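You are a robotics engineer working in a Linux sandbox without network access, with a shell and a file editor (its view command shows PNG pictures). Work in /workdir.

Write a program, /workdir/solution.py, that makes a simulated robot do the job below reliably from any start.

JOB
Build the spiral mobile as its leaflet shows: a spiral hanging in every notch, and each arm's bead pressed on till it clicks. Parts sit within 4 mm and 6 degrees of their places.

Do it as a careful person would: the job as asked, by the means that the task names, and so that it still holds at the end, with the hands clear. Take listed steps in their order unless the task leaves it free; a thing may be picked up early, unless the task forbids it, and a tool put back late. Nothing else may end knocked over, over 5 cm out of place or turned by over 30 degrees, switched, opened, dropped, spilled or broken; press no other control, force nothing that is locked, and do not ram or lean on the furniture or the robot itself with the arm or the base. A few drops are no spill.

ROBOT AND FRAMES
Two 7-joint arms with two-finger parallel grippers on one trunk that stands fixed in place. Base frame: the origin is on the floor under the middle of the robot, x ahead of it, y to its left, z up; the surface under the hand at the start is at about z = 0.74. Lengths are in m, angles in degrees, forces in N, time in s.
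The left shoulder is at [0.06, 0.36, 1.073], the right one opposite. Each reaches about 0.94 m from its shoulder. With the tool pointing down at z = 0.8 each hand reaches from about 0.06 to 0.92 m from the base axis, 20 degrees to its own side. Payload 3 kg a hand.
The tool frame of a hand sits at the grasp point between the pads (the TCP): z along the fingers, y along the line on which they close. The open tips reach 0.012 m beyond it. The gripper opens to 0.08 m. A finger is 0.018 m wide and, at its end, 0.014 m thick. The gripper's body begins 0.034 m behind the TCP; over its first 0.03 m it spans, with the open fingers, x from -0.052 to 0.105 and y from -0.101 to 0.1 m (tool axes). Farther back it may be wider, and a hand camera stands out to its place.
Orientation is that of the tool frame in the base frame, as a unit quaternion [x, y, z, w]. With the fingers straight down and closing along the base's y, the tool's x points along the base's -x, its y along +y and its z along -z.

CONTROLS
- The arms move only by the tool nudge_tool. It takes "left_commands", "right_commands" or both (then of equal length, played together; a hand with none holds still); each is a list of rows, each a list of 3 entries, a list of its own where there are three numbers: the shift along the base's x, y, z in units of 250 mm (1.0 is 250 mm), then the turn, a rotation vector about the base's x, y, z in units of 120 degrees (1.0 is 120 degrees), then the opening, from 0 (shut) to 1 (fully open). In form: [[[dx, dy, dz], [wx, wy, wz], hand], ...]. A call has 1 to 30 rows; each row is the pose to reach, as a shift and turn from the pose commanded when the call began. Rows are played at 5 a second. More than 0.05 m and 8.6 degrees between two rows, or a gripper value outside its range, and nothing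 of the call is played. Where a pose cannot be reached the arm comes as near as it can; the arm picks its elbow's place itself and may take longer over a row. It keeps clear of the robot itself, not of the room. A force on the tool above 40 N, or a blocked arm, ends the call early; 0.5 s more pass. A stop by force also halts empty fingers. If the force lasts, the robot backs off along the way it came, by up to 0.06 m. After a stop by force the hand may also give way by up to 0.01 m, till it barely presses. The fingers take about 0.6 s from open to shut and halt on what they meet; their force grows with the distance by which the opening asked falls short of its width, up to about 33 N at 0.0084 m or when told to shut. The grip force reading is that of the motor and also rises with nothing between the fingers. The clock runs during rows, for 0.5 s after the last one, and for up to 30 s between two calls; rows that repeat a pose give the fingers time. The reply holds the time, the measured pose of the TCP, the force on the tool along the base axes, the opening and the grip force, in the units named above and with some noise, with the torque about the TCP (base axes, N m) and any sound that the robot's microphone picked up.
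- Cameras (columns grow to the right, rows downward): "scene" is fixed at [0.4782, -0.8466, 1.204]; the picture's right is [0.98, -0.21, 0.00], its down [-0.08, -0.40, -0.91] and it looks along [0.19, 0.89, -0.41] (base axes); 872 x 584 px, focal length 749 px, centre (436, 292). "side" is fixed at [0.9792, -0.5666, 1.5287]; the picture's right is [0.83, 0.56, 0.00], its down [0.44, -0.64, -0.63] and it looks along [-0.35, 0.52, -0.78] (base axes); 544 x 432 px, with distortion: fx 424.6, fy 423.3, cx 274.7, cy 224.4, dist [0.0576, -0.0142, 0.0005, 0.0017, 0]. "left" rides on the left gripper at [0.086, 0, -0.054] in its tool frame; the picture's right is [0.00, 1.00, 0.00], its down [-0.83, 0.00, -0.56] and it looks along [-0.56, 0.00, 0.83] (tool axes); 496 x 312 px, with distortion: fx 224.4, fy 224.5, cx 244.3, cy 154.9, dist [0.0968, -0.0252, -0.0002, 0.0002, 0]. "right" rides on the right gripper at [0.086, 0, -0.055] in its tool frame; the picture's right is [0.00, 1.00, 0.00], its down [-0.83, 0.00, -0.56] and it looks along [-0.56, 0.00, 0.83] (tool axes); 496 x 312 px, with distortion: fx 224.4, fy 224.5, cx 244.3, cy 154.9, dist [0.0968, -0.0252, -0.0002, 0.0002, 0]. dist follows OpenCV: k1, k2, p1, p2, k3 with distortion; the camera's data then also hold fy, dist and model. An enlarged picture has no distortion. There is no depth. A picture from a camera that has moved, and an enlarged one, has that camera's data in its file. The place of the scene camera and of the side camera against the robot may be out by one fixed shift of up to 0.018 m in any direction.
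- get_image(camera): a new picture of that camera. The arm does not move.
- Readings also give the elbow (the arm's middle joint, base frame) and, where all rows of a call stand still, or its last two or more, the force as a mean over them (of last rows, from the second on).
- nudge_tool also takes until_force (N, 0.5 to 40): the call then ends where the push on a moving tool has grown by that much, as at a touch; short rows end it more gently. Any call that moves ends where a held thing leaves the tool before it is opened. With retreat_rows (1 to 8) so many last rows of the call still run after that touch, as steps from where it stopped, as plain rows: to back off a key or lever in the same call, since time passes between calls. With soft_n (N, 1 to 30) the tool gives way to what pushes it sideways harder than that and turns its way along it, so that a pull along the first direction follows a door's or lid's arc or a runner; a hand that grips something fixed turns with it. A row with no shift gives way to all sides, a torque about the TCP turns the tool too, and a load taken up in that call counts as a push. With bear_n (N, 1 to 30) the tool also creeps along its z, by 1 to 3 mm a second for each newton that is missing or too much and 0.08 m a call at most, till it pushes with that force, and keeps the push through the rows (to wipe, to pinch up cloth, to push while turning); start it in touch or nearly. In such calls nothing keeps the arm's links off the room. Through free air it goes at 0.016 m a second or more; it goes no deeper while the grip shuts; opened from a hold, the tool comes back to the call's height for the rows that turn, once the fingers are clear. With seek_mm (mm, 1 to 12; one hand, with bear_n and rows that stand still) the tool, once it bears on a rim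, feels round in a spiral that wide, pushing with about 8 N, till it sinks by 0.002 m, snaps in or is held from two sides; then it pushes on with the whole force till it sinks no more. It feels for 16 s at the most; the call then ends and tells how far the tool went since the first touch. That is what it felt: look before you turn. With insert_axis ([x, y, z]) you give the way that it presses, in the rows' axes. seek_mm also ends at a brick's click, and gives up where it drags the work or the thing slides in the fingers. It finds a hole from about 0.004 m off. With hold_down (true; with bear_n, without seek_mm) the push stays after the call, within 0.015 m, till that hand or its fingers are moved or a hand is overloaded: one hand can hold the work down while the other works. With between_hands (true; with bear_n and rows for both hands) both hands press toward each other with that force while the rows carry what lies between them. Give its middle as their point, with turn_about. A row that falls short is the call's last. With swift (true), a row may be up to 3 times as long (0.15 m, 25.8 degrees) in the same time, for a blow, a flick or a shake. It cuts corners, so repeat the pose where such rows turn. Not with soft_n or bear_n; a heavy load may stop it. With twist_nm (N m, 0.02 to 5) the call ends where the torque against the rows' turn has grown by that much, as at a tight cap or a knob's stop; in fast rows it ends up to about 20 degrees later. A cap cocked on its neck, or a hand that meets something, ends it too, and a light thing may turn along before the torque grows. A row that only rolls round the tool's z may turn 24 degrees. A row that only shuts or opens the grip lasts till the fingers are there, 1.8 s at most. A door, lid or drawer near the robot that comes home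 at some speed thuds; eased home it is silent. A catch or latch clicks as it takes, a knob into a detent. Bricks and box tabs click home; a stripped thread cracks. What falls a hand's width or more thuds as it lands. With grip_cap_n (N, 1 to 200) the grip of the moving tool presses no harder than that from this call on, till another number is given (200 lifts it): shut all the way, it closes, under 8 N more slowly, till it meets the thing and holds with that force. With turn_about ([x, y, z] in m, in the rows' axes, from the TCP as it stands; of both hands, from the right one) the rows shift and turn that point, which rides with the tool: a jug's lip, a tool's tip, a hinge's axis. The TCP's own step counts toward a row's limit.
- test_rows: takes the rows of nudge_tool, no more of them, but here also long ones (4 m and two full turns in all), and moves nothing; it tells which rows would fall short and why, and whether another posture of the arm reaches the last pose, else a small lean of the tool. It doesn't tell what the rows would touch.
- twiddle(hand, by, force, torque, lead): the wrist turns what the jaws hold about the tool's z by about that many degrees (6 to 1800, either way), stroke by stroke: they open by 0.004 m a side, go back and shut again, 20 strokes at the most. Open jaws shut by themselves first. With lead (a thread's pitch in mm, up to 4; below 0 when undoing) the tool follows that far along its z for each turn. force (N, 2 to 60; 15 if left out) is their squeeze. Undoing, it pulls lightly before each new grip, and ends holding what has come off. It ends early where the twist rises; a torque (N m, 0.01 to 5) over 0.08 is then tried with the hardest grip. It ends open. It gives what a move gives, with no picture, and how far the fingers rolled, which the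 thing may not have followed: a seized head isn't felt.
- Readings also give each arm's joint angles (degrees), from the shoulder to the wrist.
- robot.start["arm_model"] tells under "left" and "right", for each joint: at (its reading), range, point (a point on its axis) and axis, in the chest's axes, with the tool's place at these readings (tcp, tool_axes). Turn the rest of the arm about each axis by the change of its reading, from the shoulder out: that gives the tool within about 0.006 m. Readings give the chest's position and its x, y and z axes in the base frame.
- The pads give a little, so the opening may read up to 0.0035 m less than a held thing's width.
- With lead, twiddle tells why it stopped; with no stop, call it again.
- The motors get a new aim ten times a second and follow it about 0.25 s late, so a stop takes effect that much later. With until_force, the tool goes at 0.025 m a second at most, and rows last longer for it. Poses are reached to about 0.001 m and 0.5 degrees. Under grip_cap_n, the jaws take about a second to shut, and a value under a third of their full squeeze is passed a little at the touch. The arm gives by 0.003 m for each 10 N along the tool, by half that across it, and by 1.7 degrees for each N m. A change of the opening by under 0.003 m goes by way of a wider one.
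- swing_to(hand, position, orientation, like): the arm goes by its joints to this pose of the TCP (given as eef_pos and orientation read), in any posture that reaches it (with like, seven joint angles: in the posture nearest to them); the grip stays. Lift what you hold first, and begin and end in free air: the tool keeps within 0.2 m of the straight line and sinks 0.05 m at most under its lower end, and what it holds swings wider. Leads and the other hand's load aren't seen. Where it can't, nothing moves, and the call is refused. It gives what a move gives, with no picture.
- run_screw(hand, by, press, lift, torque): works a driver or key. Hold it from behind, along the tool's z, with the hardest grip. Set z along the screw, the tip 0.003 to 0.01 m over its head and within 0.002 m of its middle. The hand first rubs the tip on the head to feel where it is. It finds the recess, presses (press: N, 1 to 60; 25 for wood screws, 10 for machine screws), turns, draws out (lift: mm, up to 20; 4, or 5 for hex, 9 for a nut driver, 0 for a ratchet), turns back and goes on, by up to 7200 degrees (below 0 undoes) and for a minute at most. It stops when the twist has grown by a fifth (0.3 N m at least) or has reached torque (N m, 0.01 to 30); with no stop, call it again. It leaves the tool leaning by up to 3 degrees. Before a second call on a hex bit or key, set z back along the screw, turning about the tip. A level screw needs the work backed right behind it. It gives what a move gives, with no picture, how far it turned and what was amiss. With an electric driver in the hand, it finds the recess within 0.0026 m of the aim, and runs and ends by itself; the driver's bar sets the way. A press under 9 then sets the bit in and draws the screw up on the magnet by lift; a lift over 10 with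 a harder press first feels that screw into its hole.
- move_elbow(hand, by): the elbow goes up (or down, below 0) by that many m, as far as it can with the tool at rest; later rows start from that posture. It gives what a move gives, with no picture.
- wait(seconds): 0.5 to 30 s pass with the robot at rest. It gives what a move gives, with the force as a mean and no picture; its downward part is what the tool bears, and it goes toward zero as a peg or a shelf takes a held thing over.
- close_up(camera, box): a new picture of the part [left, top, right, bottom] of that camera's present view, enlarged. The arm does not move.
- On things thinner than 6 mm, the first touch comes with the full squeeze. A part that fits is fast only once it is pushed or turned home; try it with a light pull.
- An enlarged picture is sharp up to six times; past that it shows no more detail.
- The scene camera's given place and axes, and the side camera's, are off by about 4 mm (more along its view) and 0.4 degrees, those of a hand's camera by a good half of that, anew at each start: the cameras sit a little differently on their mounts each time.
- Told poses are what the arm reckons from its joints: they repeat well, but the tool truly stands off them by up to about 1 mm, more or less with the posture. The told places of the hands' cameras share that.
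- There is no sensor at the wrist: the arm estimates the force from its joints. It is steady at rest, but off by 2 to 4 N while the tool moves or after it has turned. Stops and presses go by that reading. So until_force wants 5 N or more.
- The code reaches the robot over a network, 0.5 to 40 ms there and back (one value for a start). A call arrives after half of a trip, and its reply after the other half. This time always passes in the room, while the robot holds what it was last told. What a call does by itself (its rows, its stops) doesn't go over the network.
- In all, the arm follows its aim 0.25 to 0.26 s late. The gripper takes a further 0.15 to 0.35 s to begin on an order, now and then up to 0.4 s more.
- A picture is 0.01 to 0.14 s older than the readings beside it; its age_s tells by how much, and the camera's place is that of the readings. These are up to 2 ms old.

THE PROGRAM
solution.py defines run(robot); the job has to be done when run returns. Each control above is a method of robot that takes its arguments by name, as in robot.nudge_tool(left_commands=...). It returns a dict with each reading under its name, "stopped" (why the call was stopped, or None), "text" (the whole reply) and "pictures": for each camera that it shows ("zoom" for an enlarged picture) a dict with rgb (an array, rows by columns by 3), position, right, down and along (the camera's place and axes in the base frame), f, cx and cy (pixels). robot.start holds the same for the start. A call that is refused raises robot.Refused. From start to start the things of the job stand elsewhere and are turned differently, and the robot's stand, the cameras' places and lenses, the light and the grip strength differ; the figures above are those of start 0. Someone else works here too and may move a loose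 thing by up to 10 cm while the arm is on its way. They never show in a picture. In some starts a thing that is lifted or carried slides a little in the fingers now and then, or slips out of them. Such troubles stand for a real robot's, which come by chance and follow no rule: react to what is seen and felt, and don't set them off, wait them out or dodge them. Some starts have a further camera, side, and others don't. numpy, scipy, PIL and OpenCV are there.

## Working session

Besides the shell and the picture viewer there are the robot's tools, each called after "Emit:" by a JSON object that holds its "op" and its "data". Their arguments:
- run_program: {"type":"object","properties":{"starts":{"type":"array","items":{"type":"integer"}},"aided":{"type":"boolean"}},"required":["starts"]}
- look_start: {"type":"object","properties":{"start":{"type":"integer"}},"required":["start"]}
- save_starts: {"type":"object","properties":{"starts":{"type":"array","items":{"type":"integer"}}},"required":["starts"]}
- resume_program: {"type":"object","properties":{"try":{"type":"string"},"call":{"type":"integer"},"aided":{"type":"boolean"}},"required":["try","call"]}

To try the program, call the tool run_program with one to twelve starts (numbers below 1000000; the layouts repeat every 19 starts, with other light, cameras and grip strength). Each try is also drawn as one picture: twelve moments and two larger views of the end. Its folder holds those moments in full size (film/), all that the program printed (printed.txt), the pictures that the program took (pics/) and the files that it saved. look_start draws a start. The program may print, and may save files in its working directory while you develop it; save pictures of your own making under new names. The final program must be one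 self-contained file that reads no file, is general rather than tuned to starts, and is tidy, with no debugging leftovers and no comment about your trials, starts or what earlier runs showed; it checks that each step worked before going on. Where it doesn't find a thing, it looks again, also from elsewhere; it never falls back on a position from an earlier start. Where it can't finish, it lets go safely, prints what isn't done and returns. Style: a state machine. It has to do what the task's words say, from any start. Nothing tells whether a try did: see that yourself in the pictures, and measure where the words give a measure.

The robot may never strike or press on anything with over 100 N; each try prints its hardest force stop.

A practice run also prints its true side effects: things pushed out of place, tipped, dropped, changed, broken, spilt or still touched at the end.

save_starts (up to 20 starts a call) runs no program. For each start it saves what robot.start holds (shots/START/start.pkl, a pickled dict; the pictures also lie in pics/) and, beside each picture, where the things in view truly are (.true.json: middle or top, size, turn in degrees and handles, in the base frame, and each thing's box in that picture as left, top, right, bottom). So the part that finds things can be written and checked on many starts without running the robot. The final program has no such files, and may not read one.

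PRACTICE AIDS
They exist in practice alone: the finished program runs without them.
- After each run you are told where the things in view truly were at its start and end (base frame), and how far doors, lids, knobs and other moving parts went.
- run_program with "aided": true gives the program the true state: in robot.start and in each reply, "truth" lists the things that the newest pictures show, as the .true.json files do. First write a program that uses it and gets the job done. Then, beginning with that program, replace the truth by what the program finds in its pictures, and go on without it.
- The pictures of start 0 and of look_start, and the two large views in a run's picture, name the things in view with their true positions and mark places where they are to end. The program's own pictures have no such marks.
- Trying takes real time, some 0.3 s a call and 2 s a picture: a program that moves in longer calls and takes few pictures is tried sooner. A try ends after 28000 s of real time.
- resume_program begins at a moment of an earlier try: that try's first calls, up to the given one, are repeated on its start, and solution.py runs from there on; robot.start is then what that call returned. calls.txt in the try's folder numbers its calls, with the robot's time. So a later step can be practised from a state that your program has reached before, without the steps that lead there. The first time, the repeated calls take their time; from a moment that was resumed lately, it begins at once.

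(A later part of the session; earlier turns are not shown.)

Emit:
{"op": "run_program", "data": {"starts": [79,81,82,84,85,86,87,88,89,90,91,92]}}

```text
start 79: the program ran to its end; ended at 1544 s after 1042 calls; force stops 0; side effects: none; picture: runs/043_start79/film.png
truly, at the start (base frame, m): mobile foot middle [0.632, 0.024, 0.755], turned 100.0 degrees; mobile post middle [0.651, -0.119, 0.749], turned -111.0 degrees; mobile hub middle [0.495, -0.155, 0.762], turned 123.0 degrees; mobile arm middle [0.685, -0.224, 0.76], turned -76.0 degrees; mobile spiral middle [0.498, 0.152, 0.754], turned -82.0 degrees; mobile spiral middle [0.711, 0.299, 0.754], turned -86.0 degrees; mobile arm middle [0.694, -0.259, 0.76], turned -76.0 degrees; mobile spiral middle [0.689, 0.235, 0.754], turned -83.0 degrees; mobile spiral middle [0.493, 0.24, 0.754], turned -98.0 degrees; mobile arm middle [0.702, -0.294, 0.76], turned -76.0 degrees; mobile spiral middle [0.506, 0.315, 0.754], turned -88.0 degrees; mobile spiral middle [0.689, 0.155, 0.754], turned -89.0 degrees; mobile arm middle [0.711, -0.329, 0.76], turned -76.0 degrees; mobile spiral middle [0.745, 0.376, 0.754], turned -74.0 degrees; mobile spiral middle [0.542, 0.405, 0.754], turned -66.0 degrees; end bead middle [0.776, -0.086, 0.749], turned -46.0 degrees
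truly, at the end (base frame, m): mobile foot middle [0.666, -0.045, 0.755], turned 88.0 degrees; mobile post middle [0.666, -0.045, 0.835], turned -1.0 degrees; mobile hub middle [0.666, -0.045, 0.926], turned 90.0 degrees; mobile arm middle [0.666, -0.114, 0.931], turned 0.0 degrees; mobile spiral middle [0.666, -0.103, 0.866], turned 1.0 degrees; mobile spiral middle [0.666, -0.143, 0.864], turned 1.0 degrees; mobile arm middle [0.598, -0.046, 0.931], turned -90.0 degrees; mobile spiral middle [0.61, -0.046, 0.866], turned -89.0 degrees; mobile spiral middle [0.765, -0.043, 0.864], turned 90.0 degrees; mobile arm middle [0.665, 0.024, 0.931], turned -179.0 degrees; mobile spiral middle [0.665, 0.012, 0.866], turned -177.0 degrees; mobile spiral middle [0.664, 0.053, 0.864], turned -177.0 degrees; mobile arm middle [0.735, -0.044, 0.931], turned 91.0 degrees; mobile spiral middle [0.724, -0.044, 0.866], turned 91.0 degrees; mobile spiral middle [0.568, -0.046, 0.864], turned -88.0 degrees; end bead middle [0.667, -0.174, 0.928], turned -180.0 degrees
The mobile is built.

start 81: the program ran to its end; ended at 1650 s after 1126 calls; force stops 0; side effects: none; picture: runs/043_start81/film.png
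truly, at the start (base frame, m): mobile foot middle [0.687, 0.073, 0.755], turned 177.0 degrees; mobile post middle [0.587, -0.067, 0.749], turned -97.0 degrees; mobile hub middle [0.863, -0.275, 0.762], turned -102.0 degrees; mobile arm middle [0.574, -0.17, 0.76], turned -58.0 degrees; mobile spiral middle [0.534, 0.213, 0.754], turned -83.0 degrees; mobile spiral middle [0.692, 0.348, 0.754], turned -90.0 degrees; mobile arm middle [0.592, -0.2, 0.76], turned -58.0 degrees; mobile spiral middle [0.701, 0.297, 0.754], turned -91.0 degrees; mobile spiral middle [0.508, 0.289, 0.754], turned -85.0 degrees; mobile arm middle [0.611, -0.231, 0.76], turned -58.0 degrees; mobile spiral middle [0.503, 0.358, 0.754], turned -91.0 degrees; mobile spiral middle [0.699, 0.22, 0.754], turned -90.0 degrees; mobile arm middle [0.63, -0.262, 0.76], turned -58.0 degrees; mobile spiral middle [0.745, 0.43, 0.754], turned -74.0 degrees; mobile spiral middle [0.509, 0.433, 0.754], turned -90.0 degrees; end bead middle [0.559, 0.061, 0.749], turned -104.0 degrees
truly, at the end (base frame, m): mobile foot middle [0.648, -0.016, 0.755], turned 179.0 degrees; mobile post middle [0.648, -0.016, 0.835], turned -180.0 degrees; mobile hub middle [0.648, -0.016, 0.926], turned -90.0 degrees; mobile arm middle [0.65, -0.085, 0.931], turned 1.0 degrees; mobile spiral middle [0.65, -0.075, 0.866], turned 2.0 degrees; mobile spiral middle [0.652, -0.115, 0.864], turned 2.0 degrees; mobile arm middle [0.58, -0.018, 0.931], turned -89.0 degrees; mobile spiral middle [0.707, -0.015, 0.866], turned 91.0 degrees; mobile spiral middle [0.748, -0.014, 0.864], turned 91.0 degrees; mobile arm middle [0.647, 0.052, 0.931], turned -179.0 degrees; mobile spiral middle [0.591, -0.018, 0.866], turned -87.0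 degrees; mobile spiral middle [0.646, 0.082, 0.864], turned -178.0 degrees; mobile arm middle [0.717, -0.015, 0.931], turned 91.0 degrees; mobile spiral middle [0.647, 0.042, 0.866], turned -179.0 degrees; mobile spiral middle [0.549, -0.019, 0.864], turned -89.0 degrees; end bead middle [0.653, -0.145, 0.928], turned 2.0 degrees
Trouble with the inner spirals: the orange spiral didn't sit right in the fingers.
The mobile is built.

start 82: the program ran to its end; ended at 1656 s after 1105 calls; force stops 0; side effects: none; picture: runs/043_start82/film.png
truly, at the start (base frame, m): mobile foot middle [0.605, 0.137, 0.755], turned -98.0 degrees; mobile post middle [0.694, -0.008, 0.749], turned -71.0 degrees; mobile hub middle [0.477, -0.209, 0.762], turned -112.0 degrees; mobile arm middle [0.658, -0.114, 0.76], turned -95.0 degrees; mobile spiral middle [0.495, 0.258, 0.754], turned -89.0 degrees; mobile spiral middle [0.737, 0.4, 0.754], turned -98.0 degrees; mobile arm middle [0.654, -0.15, 0.76], turned -95.0 degrees; mobile spiral middle [0.699, 0.336, 0.754], turned -90.0 degrees; mobile spiral middle [0.512, 0.329, 0.754], turned -85.0 degrees; mobile arm middle [0.651, -0.186, 0.76], turned -95.0 degrees; mobile spiral middle [0.56, 0.394, 0.754], turned -89.0 degrees; mobile spiral middle [0.716, 0.283, 0.754], turned -89.0 degrees; mobile arm middle [0.648, -0.222, 0.76], turned -95.0 degrees; mobile spiral middle [0.732, 0.509, 0.754], turned -99.0 degrees; mobile spiral middle [0.548, 0.469, 0.754], turned -74.0 degrees; end bead middle [0.744, 0.135, 0.749], turned -168.0 degrees
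truly, at the end (base frame, m): mobile foot middle [0.636, 0.077, 0.755], turned -91.0 degrees; mobile post middle [0.636, 0.077, 0.835], turned -180.0 degrees; mobile hub middle [0.637, 0.077, 0.926], turned -90.0 degrees; mobile arm middle [0.638, 0.008, 0.931], turned 1.0 degrees; mobile spiral middle [0.638, 0.019, 0.866], turned 2.0 degrees; mobile spiral middle [0.639, -0.021, 0.864], turned 3.0 degrees; mobile arm middle [0.568, 0.077, 0.931], turned -91.0 degrees; mobile spiral middle [0.579, 0.077, 0.866], turned -88.0 degrees; mobile spiral middle [0.735, 0.078, 0.864], turned 91.0 degrees; mobile arm middle [0.635, 0.146, 0.931], turned -179.0 degrees; mobile spiral middle [0.635, 0.135, 0.866], turned -179.0 degrees; mobile spiral middle [0.635, 0.176, 0.864], turned -178.0 degrees; mobile arm middle [0.705, 0.078, 0.931], turned 90.0 degrees; mobile spiral middle [0.694, 0.078, 0.866], turned 91.0 degrees; mobile spiral middle [0.537, 0.077, 0.864], turned -89.0 degrees; end bead middle [0.64, -0.052, 0.928], turned 4.0 degrees
Trouble with the inner spirals: the fingers met something above the orange spiral.
The mobile is built.

start 84: the program ran to its end; ended at 1914 s after 1219 calls; force stops 0; side effects: none; picture: runs/043_start84/film.png
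truly, at the start (base frame, m): mobile foot middle [0.768, 0.088, 0.755], turned 90.0 degrees; mobile post middle [0.687, -0.032, 0.749], turned -96.0 degrees; mobile hub middle [0.569, -0.216, 0.762], turned 108.0 degrees; mobile arm middle [0.715, -0.119, 0.76], turned -93.0 degrees; mobile spiral middle [0.577, 0.119, 0.754], turned -84.0 degrees; mobile spiral middle [0.851, 0.346, 0.754], turned -87.0 degrees; mobile arm middle [0.714, -0.155, 0.76], turned -93.0 degrees; mobile spiral middle [0.777, 0.275, 0.754], turned -88.0 degrees; mobile spiral middle [0.596, 0.292, 0.754], turned -92.0 degrees; mobile arm middle [0.712, -0.191, 0.76], turned -93.0 degrees; mobile spiral middle [0.57, 0.348, 0.754], turned -88.0 degrees; mobile spiral middle [0.736, 0.201, 0.754], turned -92.0 degrees; mobile arm middle [0.711, -0.227, 0.76], turned -93.0 degrees; mobile spiral middle [0.792, 0.441, 0.754], turned -98.0 degrees; mobile spiral middle [0.557, 0.406, 0.754], turned -88.0 degrees; end bead middle [0.604, -0.137, 0.749], turned -42.0 degrees
truly, at the end (base frame, m): mobile foot middle [0.66, 0.04, 0.755], turned 89.0 degrees; mobile post middle [0.66, 0.04, 0.835], turned 90.0 degrees; mobile hub middle [0.66, 0.04, 0.926], turned 91.0 degrees; mobile arm middle [0.663, -0.029, 0.931], turned 1.0 degrees; mobile spiral middle [0.662, -0.018, 0.866], turned 3.0 degrees; mobile spiral middle [0.664, -0.059, 0.864], turned 3.0 degrees; mobile arm middle [0.592, 0.038, 0.931], turned -89.0 degrees; mobile spiral middle [0.603, 0.038, 0.866], turned -89.0 degrees; mobile spiral middle [0.76, 0.043, 0.864], turned 92.0 degrees; mobile arm middle [0.659, 0.109, 0.931], turned -179.0 degrees; mobile spiral middle [0.719, 0.042, 0.866], turned 92.0 degrees; mobile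 spiral middle [0.658, 0.138, 0.864], turned -179.0 degrees; mobile arm middle [0.729, 0.042, 0.931], turned 91.0 degrees; mobile spiral middle [0.659, 0.098, 0.866], turned -179.0 degrees; mobile spiral middle [0.562, 0.037, 0.864], turned -89.0 degrees; end bead middle [0.665, -0.089, 0.928], turned -179.0 degrees
Trouble with the hub on the post: the hub slipped out of the right hand.
Trouble with the inner spirals: the orange spiral slipped out of the left hand.
The mobile is built.

start 85: the program ran to its end; ended at 2246 s after 1467 calls; force stops 0; side effects: none; picture: runs/043_start85/film.png
truly, at the start (base frame, m): mobile foot middle [0.673, 0.0, 0.755], turned -78.0 degrees; mobile post middle [0.657, -0.197, 0.749], turned -90.0 degrees; mobile hub middle [0.504, -0.305, 0.762], turned 156.0 degrees; mobile arm middle [0.662, -0.242, 0.76], turned -86.0 degrees; mobile spiral middle [0.533, 0.125, 0.754], turned -85.0 degrees; mobile spiral middle [0.691, 0.249, 0.754], turned -94.0 degrees; mobile arm middle [0.665, -0.278, 0.76], turned -86.0 degrees; mobile spiral middle [0.703, 0.18, 0.754], turned -86.0 degrees; mobile spiral middle [0.518, 0.195, 0.754], turned -89.0 degrees; mobile arm middle [0.667, -0.314, 0.76], turned -86.0 degrees; mobile spiral middle [0.493, 0.256, 0.754], turned -86.0 degrees; mobile spiral middle [0.699, 0.12, 0.754], turned -90.0 degrees; mobile arm middle [0.67, -0.35, 0.76], turned -86.0 degrees; mobile spiral middle [0.687, 0.335, 0.754], turned -95.0 degrees; mobile spiral middle [0.511, 0.356, 0.754], turned -117.0 degrees; end bead middle [0.478, -0.399, 0.749], turned -167.0 degrees
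truly, at the end (base frame, m): mobile foot middle [0.647, -0.066, 0.755], turned -91.0 degrees; mobile post middle [0.647, -0.066, 0.835], turned 180.0 degrees; mobile hub middle [0.647, -0.066, 0.926], turned -179.0 degrees; mobile arm middle [0.648, -0.135, 0.931], turned 0.0 degrees; mobile spiral middle [0.705, -0.064, 0.866], turned 93.0 degrees; mobile spiral middle [0.648, -0.164, 0.864], turned 0.0 degrees; mobile arm middle [0.579, -0.068, 0.931], turned -88.0 degrees; mobile spiral middle [0.648, -0.124, 0.866], turned -1.0 degrees; mobile spiral middle [0.747, -0.062, 0.864], turned 92.0 degrees; mobile arm middle [0.645, 0.003, 0.931], turned -178.0 degrees; mobile spiral middle [0.589, -0.068, 0.866], turned -86.0 degrees; mobile spiral middle [0.643, 0.033, 0.864], turned -178.0 degrees; mobile arm middle [0.716, -0.064, 0.931], turned 92.0 degrees; mobile spiral middle [0.645, -0.008, 0.866], turned -177.0 degrees; mobile spiral middle [0.549, -0.069, 0.864], turned -87.0 degrees; end bead middle [0.648, -0.195, 0.928], turned 4.0 degrees
Trouble with the post in the foot: the fingers met something above the post.
Trouble with the post in the foot: the post slipped out of the right hand.
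Trouble with the arms in the hub: the arm doesn't go into the hub.
Trouble with the arms in the hub: the arm didn't sit right in the fingers.
Trouble with the inner spirals: the orange spiral slipped out of the left hand.
Trouble with the inner spirals: the ring of the orange spiral caught on the arm.
Trouble with the inner spirals: the orange spiral didn't sit right in the fingers.
Trouble with the beads: the green bead slipped out of the left hand.
The mobile is built.

start 86: the program ran to its end; ended at 1524 s after 1005 calls; force stops 0; side effects: none; picture: runs/043_start86/film.png
truly, at the start (base frame, m): mobile foot middle [0.794, -0.05, 0.755], turned 84.0 degrees; mobile post middle [0.779, -0.169, 0.749], turned -78.0 degrees; mobile hub middle [0.658, -0.322, 0.762], turned 20.0 degrees; mobile arm middle [0.809, -0.251, 0.76], turned -105.0 degrees; mobile spiral middle [0.612, 0.126, 0.754], turned -97.0 degrees; mobile spiral middle [0.814, 0.247, 0.754], turned -85.0 degrees; mobile arm middle [0.8, -0.285, 0.76], turned -105.0 degrees; mobile spiral middle [0.799, 0.186, 0.754], turned -90.0 degrees; mobile spiral middle [0.605, 0.201, 0.754], turned -91.0 degrees; mobile arm middle [0.791, -0.32, 0.76], turned -105.0 degrees; mobile spiral middle [0.644, 0.263, 0.754], turned -88.0 degrees; mobile spiral middle [0.807, 0.132, 0.754], turned -88.0 degrees; mobile arm middle [0.782, -0.355, 0.76], turned -105.0 degrees; mobile spiral middle [0.824, 0.336, 0.754], turned -102.0 degrees; mobile spiral middle [0.646, 0.359, 0.754], turned -70.0 degrees; end bead middle [0.68, -0.249, 0.749], turned 130.0 degrees
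truly, at the end (base frame, m): mobile foot middle [0.731, -0.058, 0.755], turned 88.0 degrees; mobile post middle [0.731, -0.058, 0.835], turned 89.0 degrees; mobile hub middle [0.731, -0.058, 0.926], turned 0.0 degrees; mobile arm middle [0.732, -0.126, 0.931], turned 0.0 degrees; mobile spiral middle [0.732, -0.115, 0.866], turned 0.0 degrees; mobile spiral middle [0.733, -0.157, 0.864], turned 1.0 degrees; mobile arm middle [0.662, -0.059, 0.931], turned -90.0 degrees; mobile spiral middle [0.673, -0.059, 0.866], turned -89.0 degrees; mobile spiral middle [0.83, -0.055, 0.864], turned 92.0 degrees; mobile arm middle [0.73, 0.011, 0.931], turned 180.0 degrees; mobile spiral middle [0.73, 0.0, 0.866], turned 179.0 degrees; mobile spiral middle [0.73, 0.04, 0.864], turned -179.0 degrees; mobile arm middle [0.8, -0.056, 0.931], turned 91.0 degrees; mobile spiral middle [0.789, -0.056, 0.866], turned 91.0 degrees; mobile spiral middle [0.632, -0.06, 0.864], turned -89.0 degrees; end bead middle [0.733, -0.187, 0.928], turned -176.0 degrees
Trouble with the post in the foot: the post doesn't go home.
Trouble with the hub on the post: the fingers met something above the hub.
The mobile is built.

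start 87: the program ran to its end; ended at 2054 s after 1390 calls; force stops 0; side effects: mobile bead purple on the floor; picture: runs/043_start87/film.png
truly, at the start (base frame, m): mobile foot middle [0.702, 0.075, 0.755], turned -3.0 degrees; mobile post middle [0.629, -0.09, 0.749], turned -96.0 degrees; mobile hub middle [0.486, -0.158, 0.762], turned 171.0 degrees; mobile arm middle [0.66, -0.177, 0.76], turned -61.0 degrees; mobile spiral middle [0.531, 0.146, 0.754], turned -86.0 degrees; mobile spiral middle [0.702, 0.356, 0.754], turned -90.0 degrees; mobile arm middle [0.678, -0.208, 0.76], turned -61.0 degrees; mobile spiral middle [0.705, 0.282, 0.754], turned -95.0 degrees; mobile spiral middle [0.508, 0.222, 0.754], turned -93.0 degrees; mobile arm middle [0.696, -0.24, 0.76], turned -61.0 degrees; mobile spiral middle [0.51, 0.307, 0.754], turned -71.0 degrees; mobile spiral middle [0.673, 0.213, 0.754], turned -92.0 degrees; mobile arm middle [0.713, -0.271, 0.76], turned -61.0 degrees; mobile spiral middle [0.777, 0.413, 0.754], turned -87.0 degrees; mobile spiral middle [0.58, 0.455, 0.754], turned -91.0 degrees; end bead middle [0.554, 0.09, 0.749], turned -153.0 degrees
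truly, at the end (base frame, m): mobile foot middle [0.665, -0.006, 0.755], turned 43.0 degrees; mobile post middle [0.665, -0.006, 0.835], turned -136.0 degrees; mobile hub middle [0.665, -0.006, 0.926], turned -135.0 degrees; mobile arm middle [0.715, -0.054, 0.931], turned 46.0 degrees; mobile spiral middle [0.707, -0.046, 0.866], turned 47.0 degrees; mobile spiral middle [0.737, -0.074, 0.864], turned 47.0 degrees; mobile arm middle [0.616, -0.056, 0.931], turned -46.0 degrees; mobile spiral middle [0.625, -0.047, 0.866], turned -44.0 degrees; mobile spiral middle [0.735, 0.065, 0.864], turned 136.0 degrees; mobile arm middle [0.618, 0.044, 0.931], turned -138.0 degrees; mobile spiral middle [0.625, 0.036, 0.866], turned -138.0 degrees; mobile spiral middle [0.598, 0.065, 0.864], turned -137.0 degrees; mobile arm middle [0.713, 0.043, 0.931], turned 135.0 degrees; mobile spiral middle [0.705, 0.034, 0.866], turned 135.0 degrees; mobile spiral middle [0.595, -0.077, 0.864], turned -45.0 degrees; end bead middle [0.759, -0.095, 0.928], turned 43.0 degrees
Trouble with the inner spirals: the orange spiral slipped out of the left hand.
Trouble with the beads: the purple bead slipped out of the left hand.
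Trouble with the beads: the purple bead isn't where it was seen.
Trouble with the beads: the purple bead isn't where it was seen.
Trouble with the beads: the purple bead slipped out of the left hand.
Trouble with the beads: no purple bead is to be seen.
Trouble with the beads: no purple bead is to be seen.
Trouble with the beads: no purple bead is to be seen.
Trouble with the beads: no purple bead is to be seen.
Trouble with the beads: no purple bead is to be seen.
Trouble with the beads: no purple bead is to be seen.
Trouble with the beads: no purple bead is to be seen.
Trouble with the beads: no purple bead is to be seen.
Trouble with the beads: no purple bead is to be seen.
Not done: the beads; standing the mobile upright.

start 88: the program ran to its end; ended at 1492 s after 1011 calls; force stops 0; side effects: none; picture: runs/043_start88/film.png
truly, at the start (base frame, m): mobile foot middle [0.631, 0.058, 0.755], turned 103.0 degrees; mobile post middle [0.685, -0.077, 0.749], turned -91.0 degrees; mobile hub middle [0.604, -0.187, 0.762], turned -71.0 degrees; mobile arm middle [0.779, -0.172, 0.76], turned -126.0 degrees; mobile spiral middle [0.583, 0.196, 0.754], turned -90.0 degrees; mobile spiral middle [0.758, 0.352, 0.754], turned -92.0 degrees; mobile arm middle [0.757, -0.202, 0.76], turned -126.0 degrees; mobile spiral middle [0.751, 0.284, 0.754], turned -92.0 degrees; mobile spiral middle [0.568, 0.283, 0.754], turned -79.0 degrees; mobile arm middle [0.736, -0.231, 0.76], turned -126.0 degrees; mobile spiral middle [0.567, 0.363, 0.754], turned -93.0 degrees; mobile spiral middle [0.757, 0.198, 0.754], turned -96.0 degrees; mobile arm middle [0.715, -0.26, 0.76], turned -126.0 degrees; mobile spiral middle [0.815, 0.423, 0.754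], turned -84.0 degrees; mobile spiral middle [0.601, 0.462, 0.754], turned -95.0 degrees; end bead middle [0.518, 0.083, 0.749], turned -107.0 degrees
truly, at the end (base frame, m): mobile foot middle [0.697, 0.007, 0.755], turned 88.0 degrees; mobile post middle [0.697, 0.007, 0.835], turned 179.0 degrees; mobile hub middle [0.697, 0.007, 0.926], turned -90.0 degrees; mobile arm middle [0.698, -0.062, 0.931], turned 0.0 degrees; mobile spiral middle [0.698, -0.05, 0.866], turned 1.0 degrees; mobile spiral middle [0.698, -0.093, 0.864], turned 1.0 degrees; mobile arm middle [0.629, 0.006, 0.931], turned -90.0 degrees; mobile spiral middle [0.639, 0.006, 0.866], turned -90.0 degrees; mobile spiral middle [0.795, 0.009, 0.864], turned 91.0 degrees; mobile arm middle [0.696, 0.076, 0.931], turned -180.0 degrees; mobile spiral middle [0.755, 0.008, 0.866], turned 92.0 degrees; mobile spiral middle [0.695, 0.105, 0.864], turned -179.0 degrees; mobile arm middle [0.766, 0.009, 0.931], turned 91.0 degrees; mobile spiral middle [0.696, 0.065, 0.866], turned -179.0 degrees; mobile spiral middle [0.599, 0.006, 0.864], turned -91.0 degrees; end bead middle [0.698, -0.122, 0.928], turned 2.0 degrees
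Trouble with the inner spirals: the fingers missed the orange spiral.
The mobile is built.

start 89: the program ran to its end; ended at 1572 s after 1015 calls; force stops 0; side effects: none; picture: runs/043_start89/film.png
truly, at the start (base frame, m): mobile foot middle [0.795, 0.074, 0.755], turned -39.0 degrees; mobile post middle [0.8, -0.081, 0.749], turned -90.0 degrees; mobile hub middle [0.599, -0.248, 0.762], turned 71.0 degrees; mobile arm middle [0.755, -0.152, 0.76], turned -65.0 degrees; mobile spiral middle [0.597, 0.207, 0.754], turned -93.0 degrees; mobile spiral middle [0.903, 0.355, 0.754], turned -80.0 degrees; mobile arm middle [0.771, -0.185, 0.76], turned -65.0 degrees; mobile spiral middle [0.799, 0.286, 0.754], turned -90.0 degrees; mobile spiral middle [0.608, 0.296, 0.754], turned -87.0 degrees; mobile arm middle [0.786, -0.217, 0.76], turned -65.0 degrees; mobile spiral middle [0.6, 0.364, 0.754], turned -89.0 degrees; mobile spiral middle [0.791, 0.209, 0.754], turned -90.0 degrees; mobile arm middle [0.802, -0.25, 0.76], turned -65.0 degrees; mobile spiral middle [0.87, 0.449, 0.754], turned -91.0 degrees; mobile spiral middle [0.683, 0.465, 0.754], turned -75.0 degrees; end bead middle [0.568, -0.048, 0.749], turned -54.0 degrees
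truly, at the end (base frame, m): mobile foot middle [0.701, 0.003, 0.755], turned 179.0 degrees; mobile post middle [0.701, 0.003, 0.835], turned -1.0 degrees; mobile hub middle [0.701, 0.003, 0.926], turned -1.0 degrees; mobile arm middle [0.699, 0.075, 0.931], turned -179.0 degrees; mobile spiral middle [0.7, 0.064, 0.866], turned -179.0 degrees; mobile spiral middle [0.903, 0.355, 0.754], turned -80.0 degrees; mobile arm middle [0.774, 0.004, 0.931], turned 91.0 degrees; mobile spiral middle [0.762, 0.004, 0.866], turned 91.0 degrees; mobile spiral middle [0.6, 0.004, 0.863], turned -90.0 degrees; mobile arm middle [0.7, -0.067, 0.931], turned -1.0 degrees; mobile spiral middle [0.7, -0.056, 0.866], turned -1.0 degrees; mobile spiral middle [0.791, 0.209, 0.754], turned -90.0 degrees; mobile arm middle [0.629, 0.003, 0.93], turned -91.0 degrees; mobile spiral middle [0.642, 0.003, 0.866], turned -89.0 degrees; mobile spiral middle [0.683, 0.465, 0.754], turned -75.0 degrees; end bead middle [0.539, -0.08, 0.749], turned -55.0 degrees
Trouble with the outer spirals: the blue spiral slipped out of the left hand.
Trouble with the outer spirals: the green spiral isn't where it was seen.
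Trouble with the outer spirals: the green spiral isn't where it was seen.
Trouble with the outer spirals: the green spiral isn't where it was seen.
Trouble with the outer spirals: the green spiral isn't where it was seen.
Trouble with the outer spirals: the green spiral isn't where it was seen.
Trouble with the outer spirals: the green spiral isn't where it was seen.
Trouble with the outer spirals: the green spiral isn't where it was seen.
Trouble with the outer spirals: the green spiral isn't where it was seen.
Trouble with the outer spirals: the green spiral isn't where it was seen.
Trouble with the outer spirals: the green spiral isn't where it was seen.
Trouble with the outer spirals: the green spiral isn't where it was seen.
Trouble with the outer spirals: the green spiral isn't where it was seen.
Trouble with the outer spirals: the green spiral isn't where it was seen.
Trouble with the outer spirals: the green spiral isn't where it was seen.
Trouble with the outer spirals: the green spiral isn't where it was seen.
Trouble with the outer spirals: the green spiral isn't where it was seen.
Trouble with the outer spirals: the green spiral isn't where it was seen.
Trouble with the outer spirals: the green spiral isn't where it was seen.
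Trouble with the outer spirals: the green spiral isn't where it was seen.
Trouble with the outer spirals: the green spiral isn't where it was seen.
Trouble with the outer spirals: the green spiral isn't where it was seen.
Trouble with the outer spirals: the green spiral isn't where it was seen.
Trouble with the outer spirals: the green spiral isn't where it was seen.
Trouble with the outer spirals: the green spiral isn't where it was seen.
Trouble with the outer spirals: the green spiral isn't where it was seen.
Not done: the outer spirals; the beads; standing the mobile upright.

start 90: the program ran to its end; ended at 1701 s after 1160 calls; force stops 0; side effects: none; picture: runs/043_start90/film.png
truly, at the start (base frame, m): mobile foot middle [0.583, 0.03, 0.755], turned -94.0 degrees; mobile post middle [0.702, -0.089, 0.749], turned -95.0 degrees; mobile hub middle [0.491, -0.112, 0.762], turned -141.0 degrees; mobile arm middle [0.681, -0.142, 0.76], turned -82.0 degrees; mobile spiral middle [0.517, 0.182, 0.754], turned -100.0 degrees; mobile spiral middle [0.714, 0.345, 0.754], turned -93.0 degrees; mobile arm middle [0.686, -0.178, 0.76], turned -82.0 degrees; mobile spiral middle [0.692, 0.284, 0.754], turned -85.0 degrees; mobile spiral middle [0.493, 0.29, 0.754], turned -96.0 degrees; mobile arm middle [0.691, -0.214, 0.76], turned -82.0 degrees; mobile spiral middle [0.499, 0.359, 0.754], turned -97.0 degrees; mobile spiral middle [0.688, 0.209, 0.754], turned -85.0 degrees; mobile arm middle [0.695, -0.249, 0.76], turned -82.0 degrees; mobile spiral middle [0.736, 0.456, 0.754], turned -114.0 degrees; mobile spiral middle [0.54, 0.469, 0.754], turned -94.0 degrees; end bead middle [0.455, 0.052, 0.749], turned -111.0 degrees
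truly, at the end (base frame, m): mobile foot middle [0.617, 0.023, 0.755], turned -92.0 degrees; mobile post middle [0.617, 0.023, 0.835], turned 180.0 degrees; mobile hub middle [0.617, 0.023, 0.926], turned 180.0 degrees; mobile arm middle [0.617, -0.046, 0.931], turned -1.0 degrees; mobile spiral middle [0.676, 0.023, 0.866], turned 90.0 degrees; mobile spiral middle [0.617, -0.077, 0.864], turned -2.0 degrees; mobile arm middle [0.549, 0.022, 0.931], turned -91.0 degrees; mobile spiral middle [0.617, -0.035, 0.866], turned -1.0 degrees; mobile spiral middle [0.716, 0.023, 0.864], turned 90.0 degrees; mobile arm middle [0.617, 0.091, 0.931], turned 180.0 degrees; mobile spiral middle [0.559, 0.023, 0.866], turned -90.0 degrees; mobile spiral middle [0.616, 0.122, 0.864], turned -179.0 degrees; mobile arm middle [0.686, 0.023, 0.931], turned 89.0 degrees; mobile spiral middle [0.617, 0.08, 0.866], turned -179.0 degrees; mobile spiral middle [0.518, 0.023, 0.864], turned -91.0 degrees; end bead middle [0.617, -0.106, 0.928], turned -179.0 degrees
The mobile is built.

start 91: the program ran to its end; ended at 2498 s after 1619 calls; force stops 2, the hardest at 67 N; side effects: mobile bead green on the floor; picture: runs/043_start91/film.png
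truly, at the start (base frame, m): mobile foot middle [0.692, 0.093, 0.755], turned -3.0 degrees; mobile post middle [0.669, -0.044, 0.749], turned -79.0 degrees; mobile hub middle [0.473, -0.182, 0.762], turned 10.0 degrees; mobile arm middle [0.732, -0.177, 0.76], turned -97.0 degrees; mobile spiral middle [0.515, 0.21, 0.754], turned -73.0 degrees; mobile spiral middle [0.732, 0.363, 0.754], turned -89.0 degrees; mobile arm middle [0.728, -0.213, 0.76], turned -97.0 degrees; mobile spiral middle [0.694, 0.307, 0.754], turned -88.0 degrees; mobile spiral middle [0.504, 0.297, 0.754], turned -89.0 degrees; mobile arm middle [0.723, -0.249, 0.76], turned -97.0 degrees; mobile spiral middle [0.519, 0.352, 0.754], turned -90.0 degrees; mobile spiral middle [0.696, 0.24, 0.754], turned -86.0 degrees; mobile arm middle [0.719, -0.285, 0.76], turned -97.0 degrees; mobile spiral middle [0.706, 0.426, 0.754], turned -87.0 degrees; mobile spiral middle [0.507, 0.437, 0.754], turned -82.0 degrees; end bead middle [0.576, 0.107, 0.749], turned -161.0 degrees
truly, at the end (base frame, m): mobile foot middle [0.669, 0.034, 0.755], turned -47.0 degrees; mobile post middle [0.669, 0.034, 0.835], turned 135.0 degrees; mobile hub middle [0.669, 0.034, 0.926], turned -44.0 degrees; mobile arm middle [0.621, -0.015, 0.931], turned -45.0 degrees; mobile spiral middle [0.629, -0.008, 0.866], turned -44.0 degrees; mobile spiral middle [0.6, -0.036, 0.864], turned -45.0 degrees; mobile arm middle [0.619, 0.081, 0.931], turned -134.0 degrees; mobile spiral middle [0.71, 0.076, 0.866], turned 135.0 degrees; mobile spiral middle [0.741, -0.034, 0.864], turned 47.0 degrees; mobile arm middle [0.717, 0.083, 0.931], turned 135.0 degrees; mobile spiral middle [0.71, -0.005, 0.866], turned 47.0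 degrees; mobile spiral middle [0.738, 0.104, 0.864], turned -44.0 degrees; mobile arm middle [0.719, -0.013, 0.931], turned 46.0 degrees; mobile spiral middle [0.626, 0.074, 0.866], turned -132.0 degrees; mobile spiral middle [0.597, 0.102, 0.864], turned -133.0 degrees; end bead middle [-0.095, 1.142, 0.009], turned -21.0 degrees
Trouble with the outer spirals: the purple spiral slipped out of the left hand.
Trouble with the outer spirals: the purple spiral slipped out of the left hand.
Trouble with the outer spirals: the yellow spiral slipped out of the left hand.
Trouble with the beads: the green bead slipped out of the left hand.
Trouble with finding a part again: the right hand was stopped on its way.
Trouble with the beads: the right hand was stopped on its way.
Trouble with the beads: no green bead is to be seen.
Trouble with the beads: no green bead is to be seen.
Trouble with the beads: no green bead is to be seen.
Trouble with the beads: no green bead is to be seen.
Trouble with the beads: no green bead is to be seen.
Trouble with the beads: no green bead is to be seen.
Trouble with the beads: no green bead is to be seen.
Trouble with the beads: no green bead is to be seen.
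Not done: the beads; standing the mobile upright.

start 92: the program ran to its end; ended at 1378 s after 876 calls; force stops 7, the hardest at 47 N; side effects: none; picture: runs/043_start92/film.png
truly, at the start (base frame, m): mobile foot middle [0.815, -0.007, 0.755], turned 162.0 degrees; mobile post middle [0.81, -0.147, 0.749], turned -81.0 degrees; mobile hub middle [0.65, -0.259, 0.762], turned -22.0 degrees; mobile arm middle [0.87, -0.222, 0.76], turned -106.0 degrees; mobile spiral middle [0.634, 0.047, 0.754], turned -87.0 degrees; mobile spiral middle [0.817, 0.299, 0.754], turned -81.0 degrees; mobile arm middle [0.86, -0.256, 0.76], turned -106.0 degrees; mobile spiral middle [0.793, 0.234, 0.754], turned -89.0 degrees; mobile spiral middle [0.62, 0.195, 0.754], turned -86.0 degrees; mobile arm middle [0.85, -0.291, 0.76], turned -106.0 degrees; mobile spiral middle [0.613, 0.296, 0.754], turned -95.0 degrees; mobile spiral middle [0.831, 0.171, 0.754], turned -92.0 degrees; mobile arm middle [0.84, -0.325, 0.76], turned -106.0 degrees; mobile spiral middle [0.825, 0.405, 0.754], turned -100.0 degrees; mobile spiral middle [0.643, 0.391, 0.754], turned -61.0 degrees; end bead middle [0.661, -0.127, 0.749], turned -110.0 degrees
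truly, at the end (base frame, m): mobile foot middle [0.718, -0.039, 0.755], turned -92.0 degrees; mobile post middle [0.718, -0.039, 0.835], turned -90.0 degrees; mobile hub middle [0.718, -0.039, 0.926], turned 90.0 degrees; mobile arm middle [0.787, -0.039, 0.931], turned 89.0 degrees; mobile spiral middle [0.775, -0.039, 0.866], turned 90.0 degrees; mobile spiral middle [0.817, 0.299, 0.754], turned -81.0 degrees; mobile arm middle [0.719, -0.11, 0.931], turned 0.0 degrees; mobile spiral middle [0.719, -0.098, 0.866], turned 1.0 degrees; mobile spiral middle [0.62, 0.195, 0.754], turned -86.0 degrees; mobile arm middle [0.649, -0.039, 0.932], turned -91.0 degrees; mobile spiral middle [0.575, -0.098, 0.814], turned -96.0 degrees; mobile spiral middle [0.831, 0.171, 0.754], turned -92.0 degrees; mobile arm middle [0.718, 0.03, 0.932], turned 179.0 degrees; mobile spiral middle [0.825, 0.405, 0.754], turned -100.0 degrees; mobile spiral middle [0.643, 0.391, 0.754], turned -61.0 degrees; end bead middle [0.6, -0.181, 0.749], turned -65.0 degrees
Trouble with the hub on the post: the fingers missed the hub.
Trouble with the hub on the post: the hub doesn't go home.
Trouble with the inner spirals: the orange spiral didn't sit right in the fingers.
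Trouble with the inner spirals: the orange spiral slipped out of the left hand.
Trouble with the inner spirals: the fingers met something above the orange spiral.
Trouble with the inner spirals: the fingers met something above the orange spiral.
Trouble with the inner spirals: the fingers met something above the orange spiral.
Trouble with the inner spirals: the fingers met something above the orange spiral.
Trouble with the inner spirals: the fingers met something above the orange spiral.
Trouble with the inner spirals: the fingers met something above the orange spiral.
Trouble with the inner spirals: the right hand was stopped on its way.
Trouble with the inner spirals: the right hand was stopped on its way.
Trouble with the inner spirals: the orange spiral can't be taken as it lies.
Trouble with the inner spirals: the right hand was stopped on its way.
Trouble with the inner spirals: the orange spiral can't be taken as it lies.
Trouble with the inner spirals: the right hand was stopped on its way.
Trouble with the inner spirals: the right hand was stopped on its way.
Trouble with the inner spirals: the right hand was stopped on its way.
Trouble with the inner spirals: the right hand was stopped on its way.
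Not done: the inner spirals; the outer spirals; the beads; standing the mobile upright.
```

```bash
cd /workdir && cat dev/tail.py | cut -c1-170 | head -90; grep -n "SLIP\|^!!" runs/043_start92/log.txt | cut -c1-200 | head -24
```

```text
# ======================= dev logging (not part of the final program)
import time as _time, traceback as _tb, sys as _sys, os as _os, pickle as _pk
np.set_printoptions(precision=4, suppress=True, linewidth=220)
_D = dict(n=0, pic=0, truth=[], t0=_time.time(), link=None)
def log(*a):
    with open('log.txt', 'a') as f: _print(*a, file=f)
_print = print
def print(*a):
    _print(*a); log('!!', *a)
    if _sys.exc_info()[1] is not None and not isinstance(_sys.exc_info()[1], Trouble): log(_tb.format_exc())
def _where():
    return '<'.join([f.name for f in _tb.extract_stack()[:-2] if f.name not in ('call','play','run','<module>','wrapped','__exit__','_call','_fit_pose','fit_bead','fitted
_call0 = Link.call
def _call(self, control, **k):
    _D['link'] = self
    r = _call0(self, control, **k); _D['n'] += 1
    if r.get('truth'): _D['truth'] = r['truth']
    if control not in ('close_up', 'get_image'):
        h = k.get('hand') or ('left' if 'left_commands' in k else 'right')
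        extra = [l for l in r['text'].split('\n') if l and not l.startswith(('left_','right_','time','chest','left joints','right joints','stops so','stopped in'))]
        log(f"[{_D['n']}] t={r['time']:.0f} {control[:5]} {h[0]} {_where()} p={r[h+'_eef_pos']} F={r[h+'_force']} o={r[h+'_opening']} q={[round(a) for a in r[h+'_joint an
    return r
Link.call = _call
_ck0 = Hand.checked
def _checked(self, *a):
    try: return _ck0(self, *a)
    except Slip as e: log('!! SLIP', e, _where(), self.pose.p); raise
Hand.checked = _checked
def _draw(view, rows):
    im = (np.clip(view.rgb / np.percentile(view.rgb, 99.5), 0, 1) ** 0.7 * 255).astype('u1')[..., ::-1].copy()
    for r, col in rows:
        for u in view.project(r[:, :3]): cv2.circle(im, tuple(int(a) for a in np.clip(u, -99, 2000) * 16), 13, col, -1, cv2.LINE_AA, 4)
    return im
_fit0 = fit_pose
def _fit_pose(outline, guess, shift, angle, views, hidden=None, pivot=None):
    pose, support = _fit0(outline, guess, shift, angle, views, hidden, pivot)
    w = _where()
    if 'find_' not in w.split('<')[0]:
        _D['pic'] += 1; ims = []
        for v in views:
            r = placed(outline, pose, pose)(np.zeros(6), v)
            keep = (r[:, 15] > 0) & v.shows(r[:, :3]) & ~screened(r[:, :3], v.pose.p, v.screens if hidden is None else np.vstack([v.screens, hidden]))
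            ims.append(_draw(v, [(r[keep], (0, 255, 0))])[:312, :496])
        im = np.hstack([cv2.copyMakeBorder(i, 0, 312 - i.shape[0], 0, 496 - i.shape[1], 0) for i in ims])
        t = f"{_D['pic']} {w.split('<')[0]} {support:.2f}"
        cv2.putText(im, t, (3, 13), 0, 0.5, (0, 0, 0), 3); cv2.putText(im, t, (3, 13), 0, 0.5, (0, 255, 255), 1)
        cv2.imwrite(f"f{_D['pic']:03d}.jpg", im, [1, 88])
        d = (pivot or guess).inverse(); a, b = d * guess, d * pose
        near = sorted(_D['truth'], key=lambda t: min(norm(np.array(t['centre']) - pose(o)) for o in ((0,0,0),(0.06,0,0),(-0.0565,0,0),(0,0,-.015))))[:1]
        tr = ''
        for t in near:
            k = t['name'].split()[-1]; mid = pose({'arm': (0.0605,0,0), 'spiral': (-0.0565,0,0), 'foot': (0,0,-.015)}.get(k, (0,0,0)))
            tr = f"| true {k} err={np.round((mid - t['centre']) * 1000, 1)} yaw={t['yaw']} tilt={t['tilt']}"
        log(f"   fit {_D['pic']} {w} sup={support:.2f} p={pose.p} yaw={pose.yaw:.1f} d={np.round((b.p - a.p) * 1000, 1)} r={np.round(turn_of(b.R @ a.R.T), 1)} {tr}")
        if _os.environ.get('KEEP') or KEEP: _pk.dump(dict(views=[dict(rgb=v.rgb.astype('f2'), p=v.pose.p, R=v.pose.R, f=v.f, c=v.centre, covered=v.covered, screens=v.scre
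    return pose, support
fit_pose = _fit_pose
_fb0 = fit_bead
def fit_bead(bead, shift, views, pivot=None):
    global _fit0
    r = _fb0(bead, shift, views, pivot); keep = _fit0; _fit0 = lambda *a: r
    try: return _fit_pose(bead.outline, bead.pose, shift, 0, views, None, pivot)
    finally: _fit0 = keep
KEEP = False
def _wrap(cls, name):
    f = getattr(cls, name)
    def wrapped(self, *a, **k):
        log(f"== {name} {[getattr(x, 'name', x) for x in a if not callable(x) and not isinstance(x, list)]} real={_time.time() - _D['t0']:.0f}")
        try: r = f(self, *a, **k)
        except Trouble as e:
            log('   trouble in', name, e); raise
        if name == 'survey':
            log('   place', self.place, 'foot', self.mobile.foot.p, self.mobile.foot.yaw, 'leaflet', self.world.leaflet and self.world.leaflet.pose.p)
            for t in self.world.things: log('     ', t.name, t.middle, round(t.pose.yaw), round(t.merit, 2))
            for h in self.hands: log('   mount', h.mount.p * 1000, turn_of(h.mount.R), h.white)
            _pk.dump(dict(things=[(t.kind, t.pose.p, t.pose.R, t.colour, t.merit) for t in self.world.things], foot=(self.mobile.foot.p, self.mobile.foot.R), leaflet=self
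        if name == 'find_ring':
            log('   ring off', r and f"{(a[0].inverse()(r.pose(X * RING_R))[0] - NOTCH[a[2]]) * 1000:.1f}/{wrap(azimuth_of(r.pose.R[:, 2]) - a[0].yaw, 180):.0f}")
        if name == 'press_bead' and SIDE_VIEW: _side(self, self.mobile.arm(a[0])(X * 0.03), 'bead')
        if name in ('press_bead', 'hang_outer', 'hang_inner', 'check_arm') and _D['truth']: _state(self, name)
        if name == STOP_AFTER: raise SystemExit
        return r
    setattr(cls, name, wrapped)
STOP_AFTER = None; SIDE_VIEW = False
def _state(self, name):
    self.left.link.call('get_image', camera='scene'); T = _D['truth']
    hub = [t for t in T if 'hub' in t['name']]
    if not hub: return
127:!! Trouble with the hub on the post: the fingers missed the hub.
169:!! Trouble with the hub on the post: the hub doesn't go home.
422:!! Trouble with the inner spirals: the orange spiral didn't sit right in the fingers.
592:!! SLIP the orange spiral slipped out of the left hand step<go<come_to_arm<hang [ 0.5378 -0.0848  0.9181]
594:!! Trouble with the inner spirals: the orange spiral slipped out of the left hand.
621:!! Trouble with the inner spirals: the fingers met something above the orange spiral.
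652:!! Trouble with the inner spirals: the fingers met something above the orange spiral.
687:!! Trouble with the inner spirals: the fingers met something above the orange spiral.
727:!! Trouble with the inner spirals: the fingers met something above the orange spiral.
764:!! Trouble with the inner spirals: the fingers met something above the orange spiral.
804:!! Trouble with the inner spirals: the fingers met something above the orange spiral.
839:!! Trouble with the inner spirals: the right hand was stopped on its way.
855:!! Trouble with the inner spirals: the right hand was stopped on its way.
876:!! Trouble with the inner spirals: the orange spiral can't be taken as it lies.
897:!! Trouble with the inner spirals: the right hand was stopped on its way.
912:!! Trouble with the inner spirals: the orange spiral can't be taken as it lies.
932:!! Trouble with the inner spirals: the right hand was stopped on its way.
951:!! Trouble with the inner spirals: the right hand was stopped on its way.
977:!! Trouble with the inner spirals: the right hand was stopped on its way.
994:!! Trouble with the inner spirals: the right hand was stopped on its way.
999:!! Not done: the inner spirals; the outer spirals; the beads; standing the mobile upright.
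```

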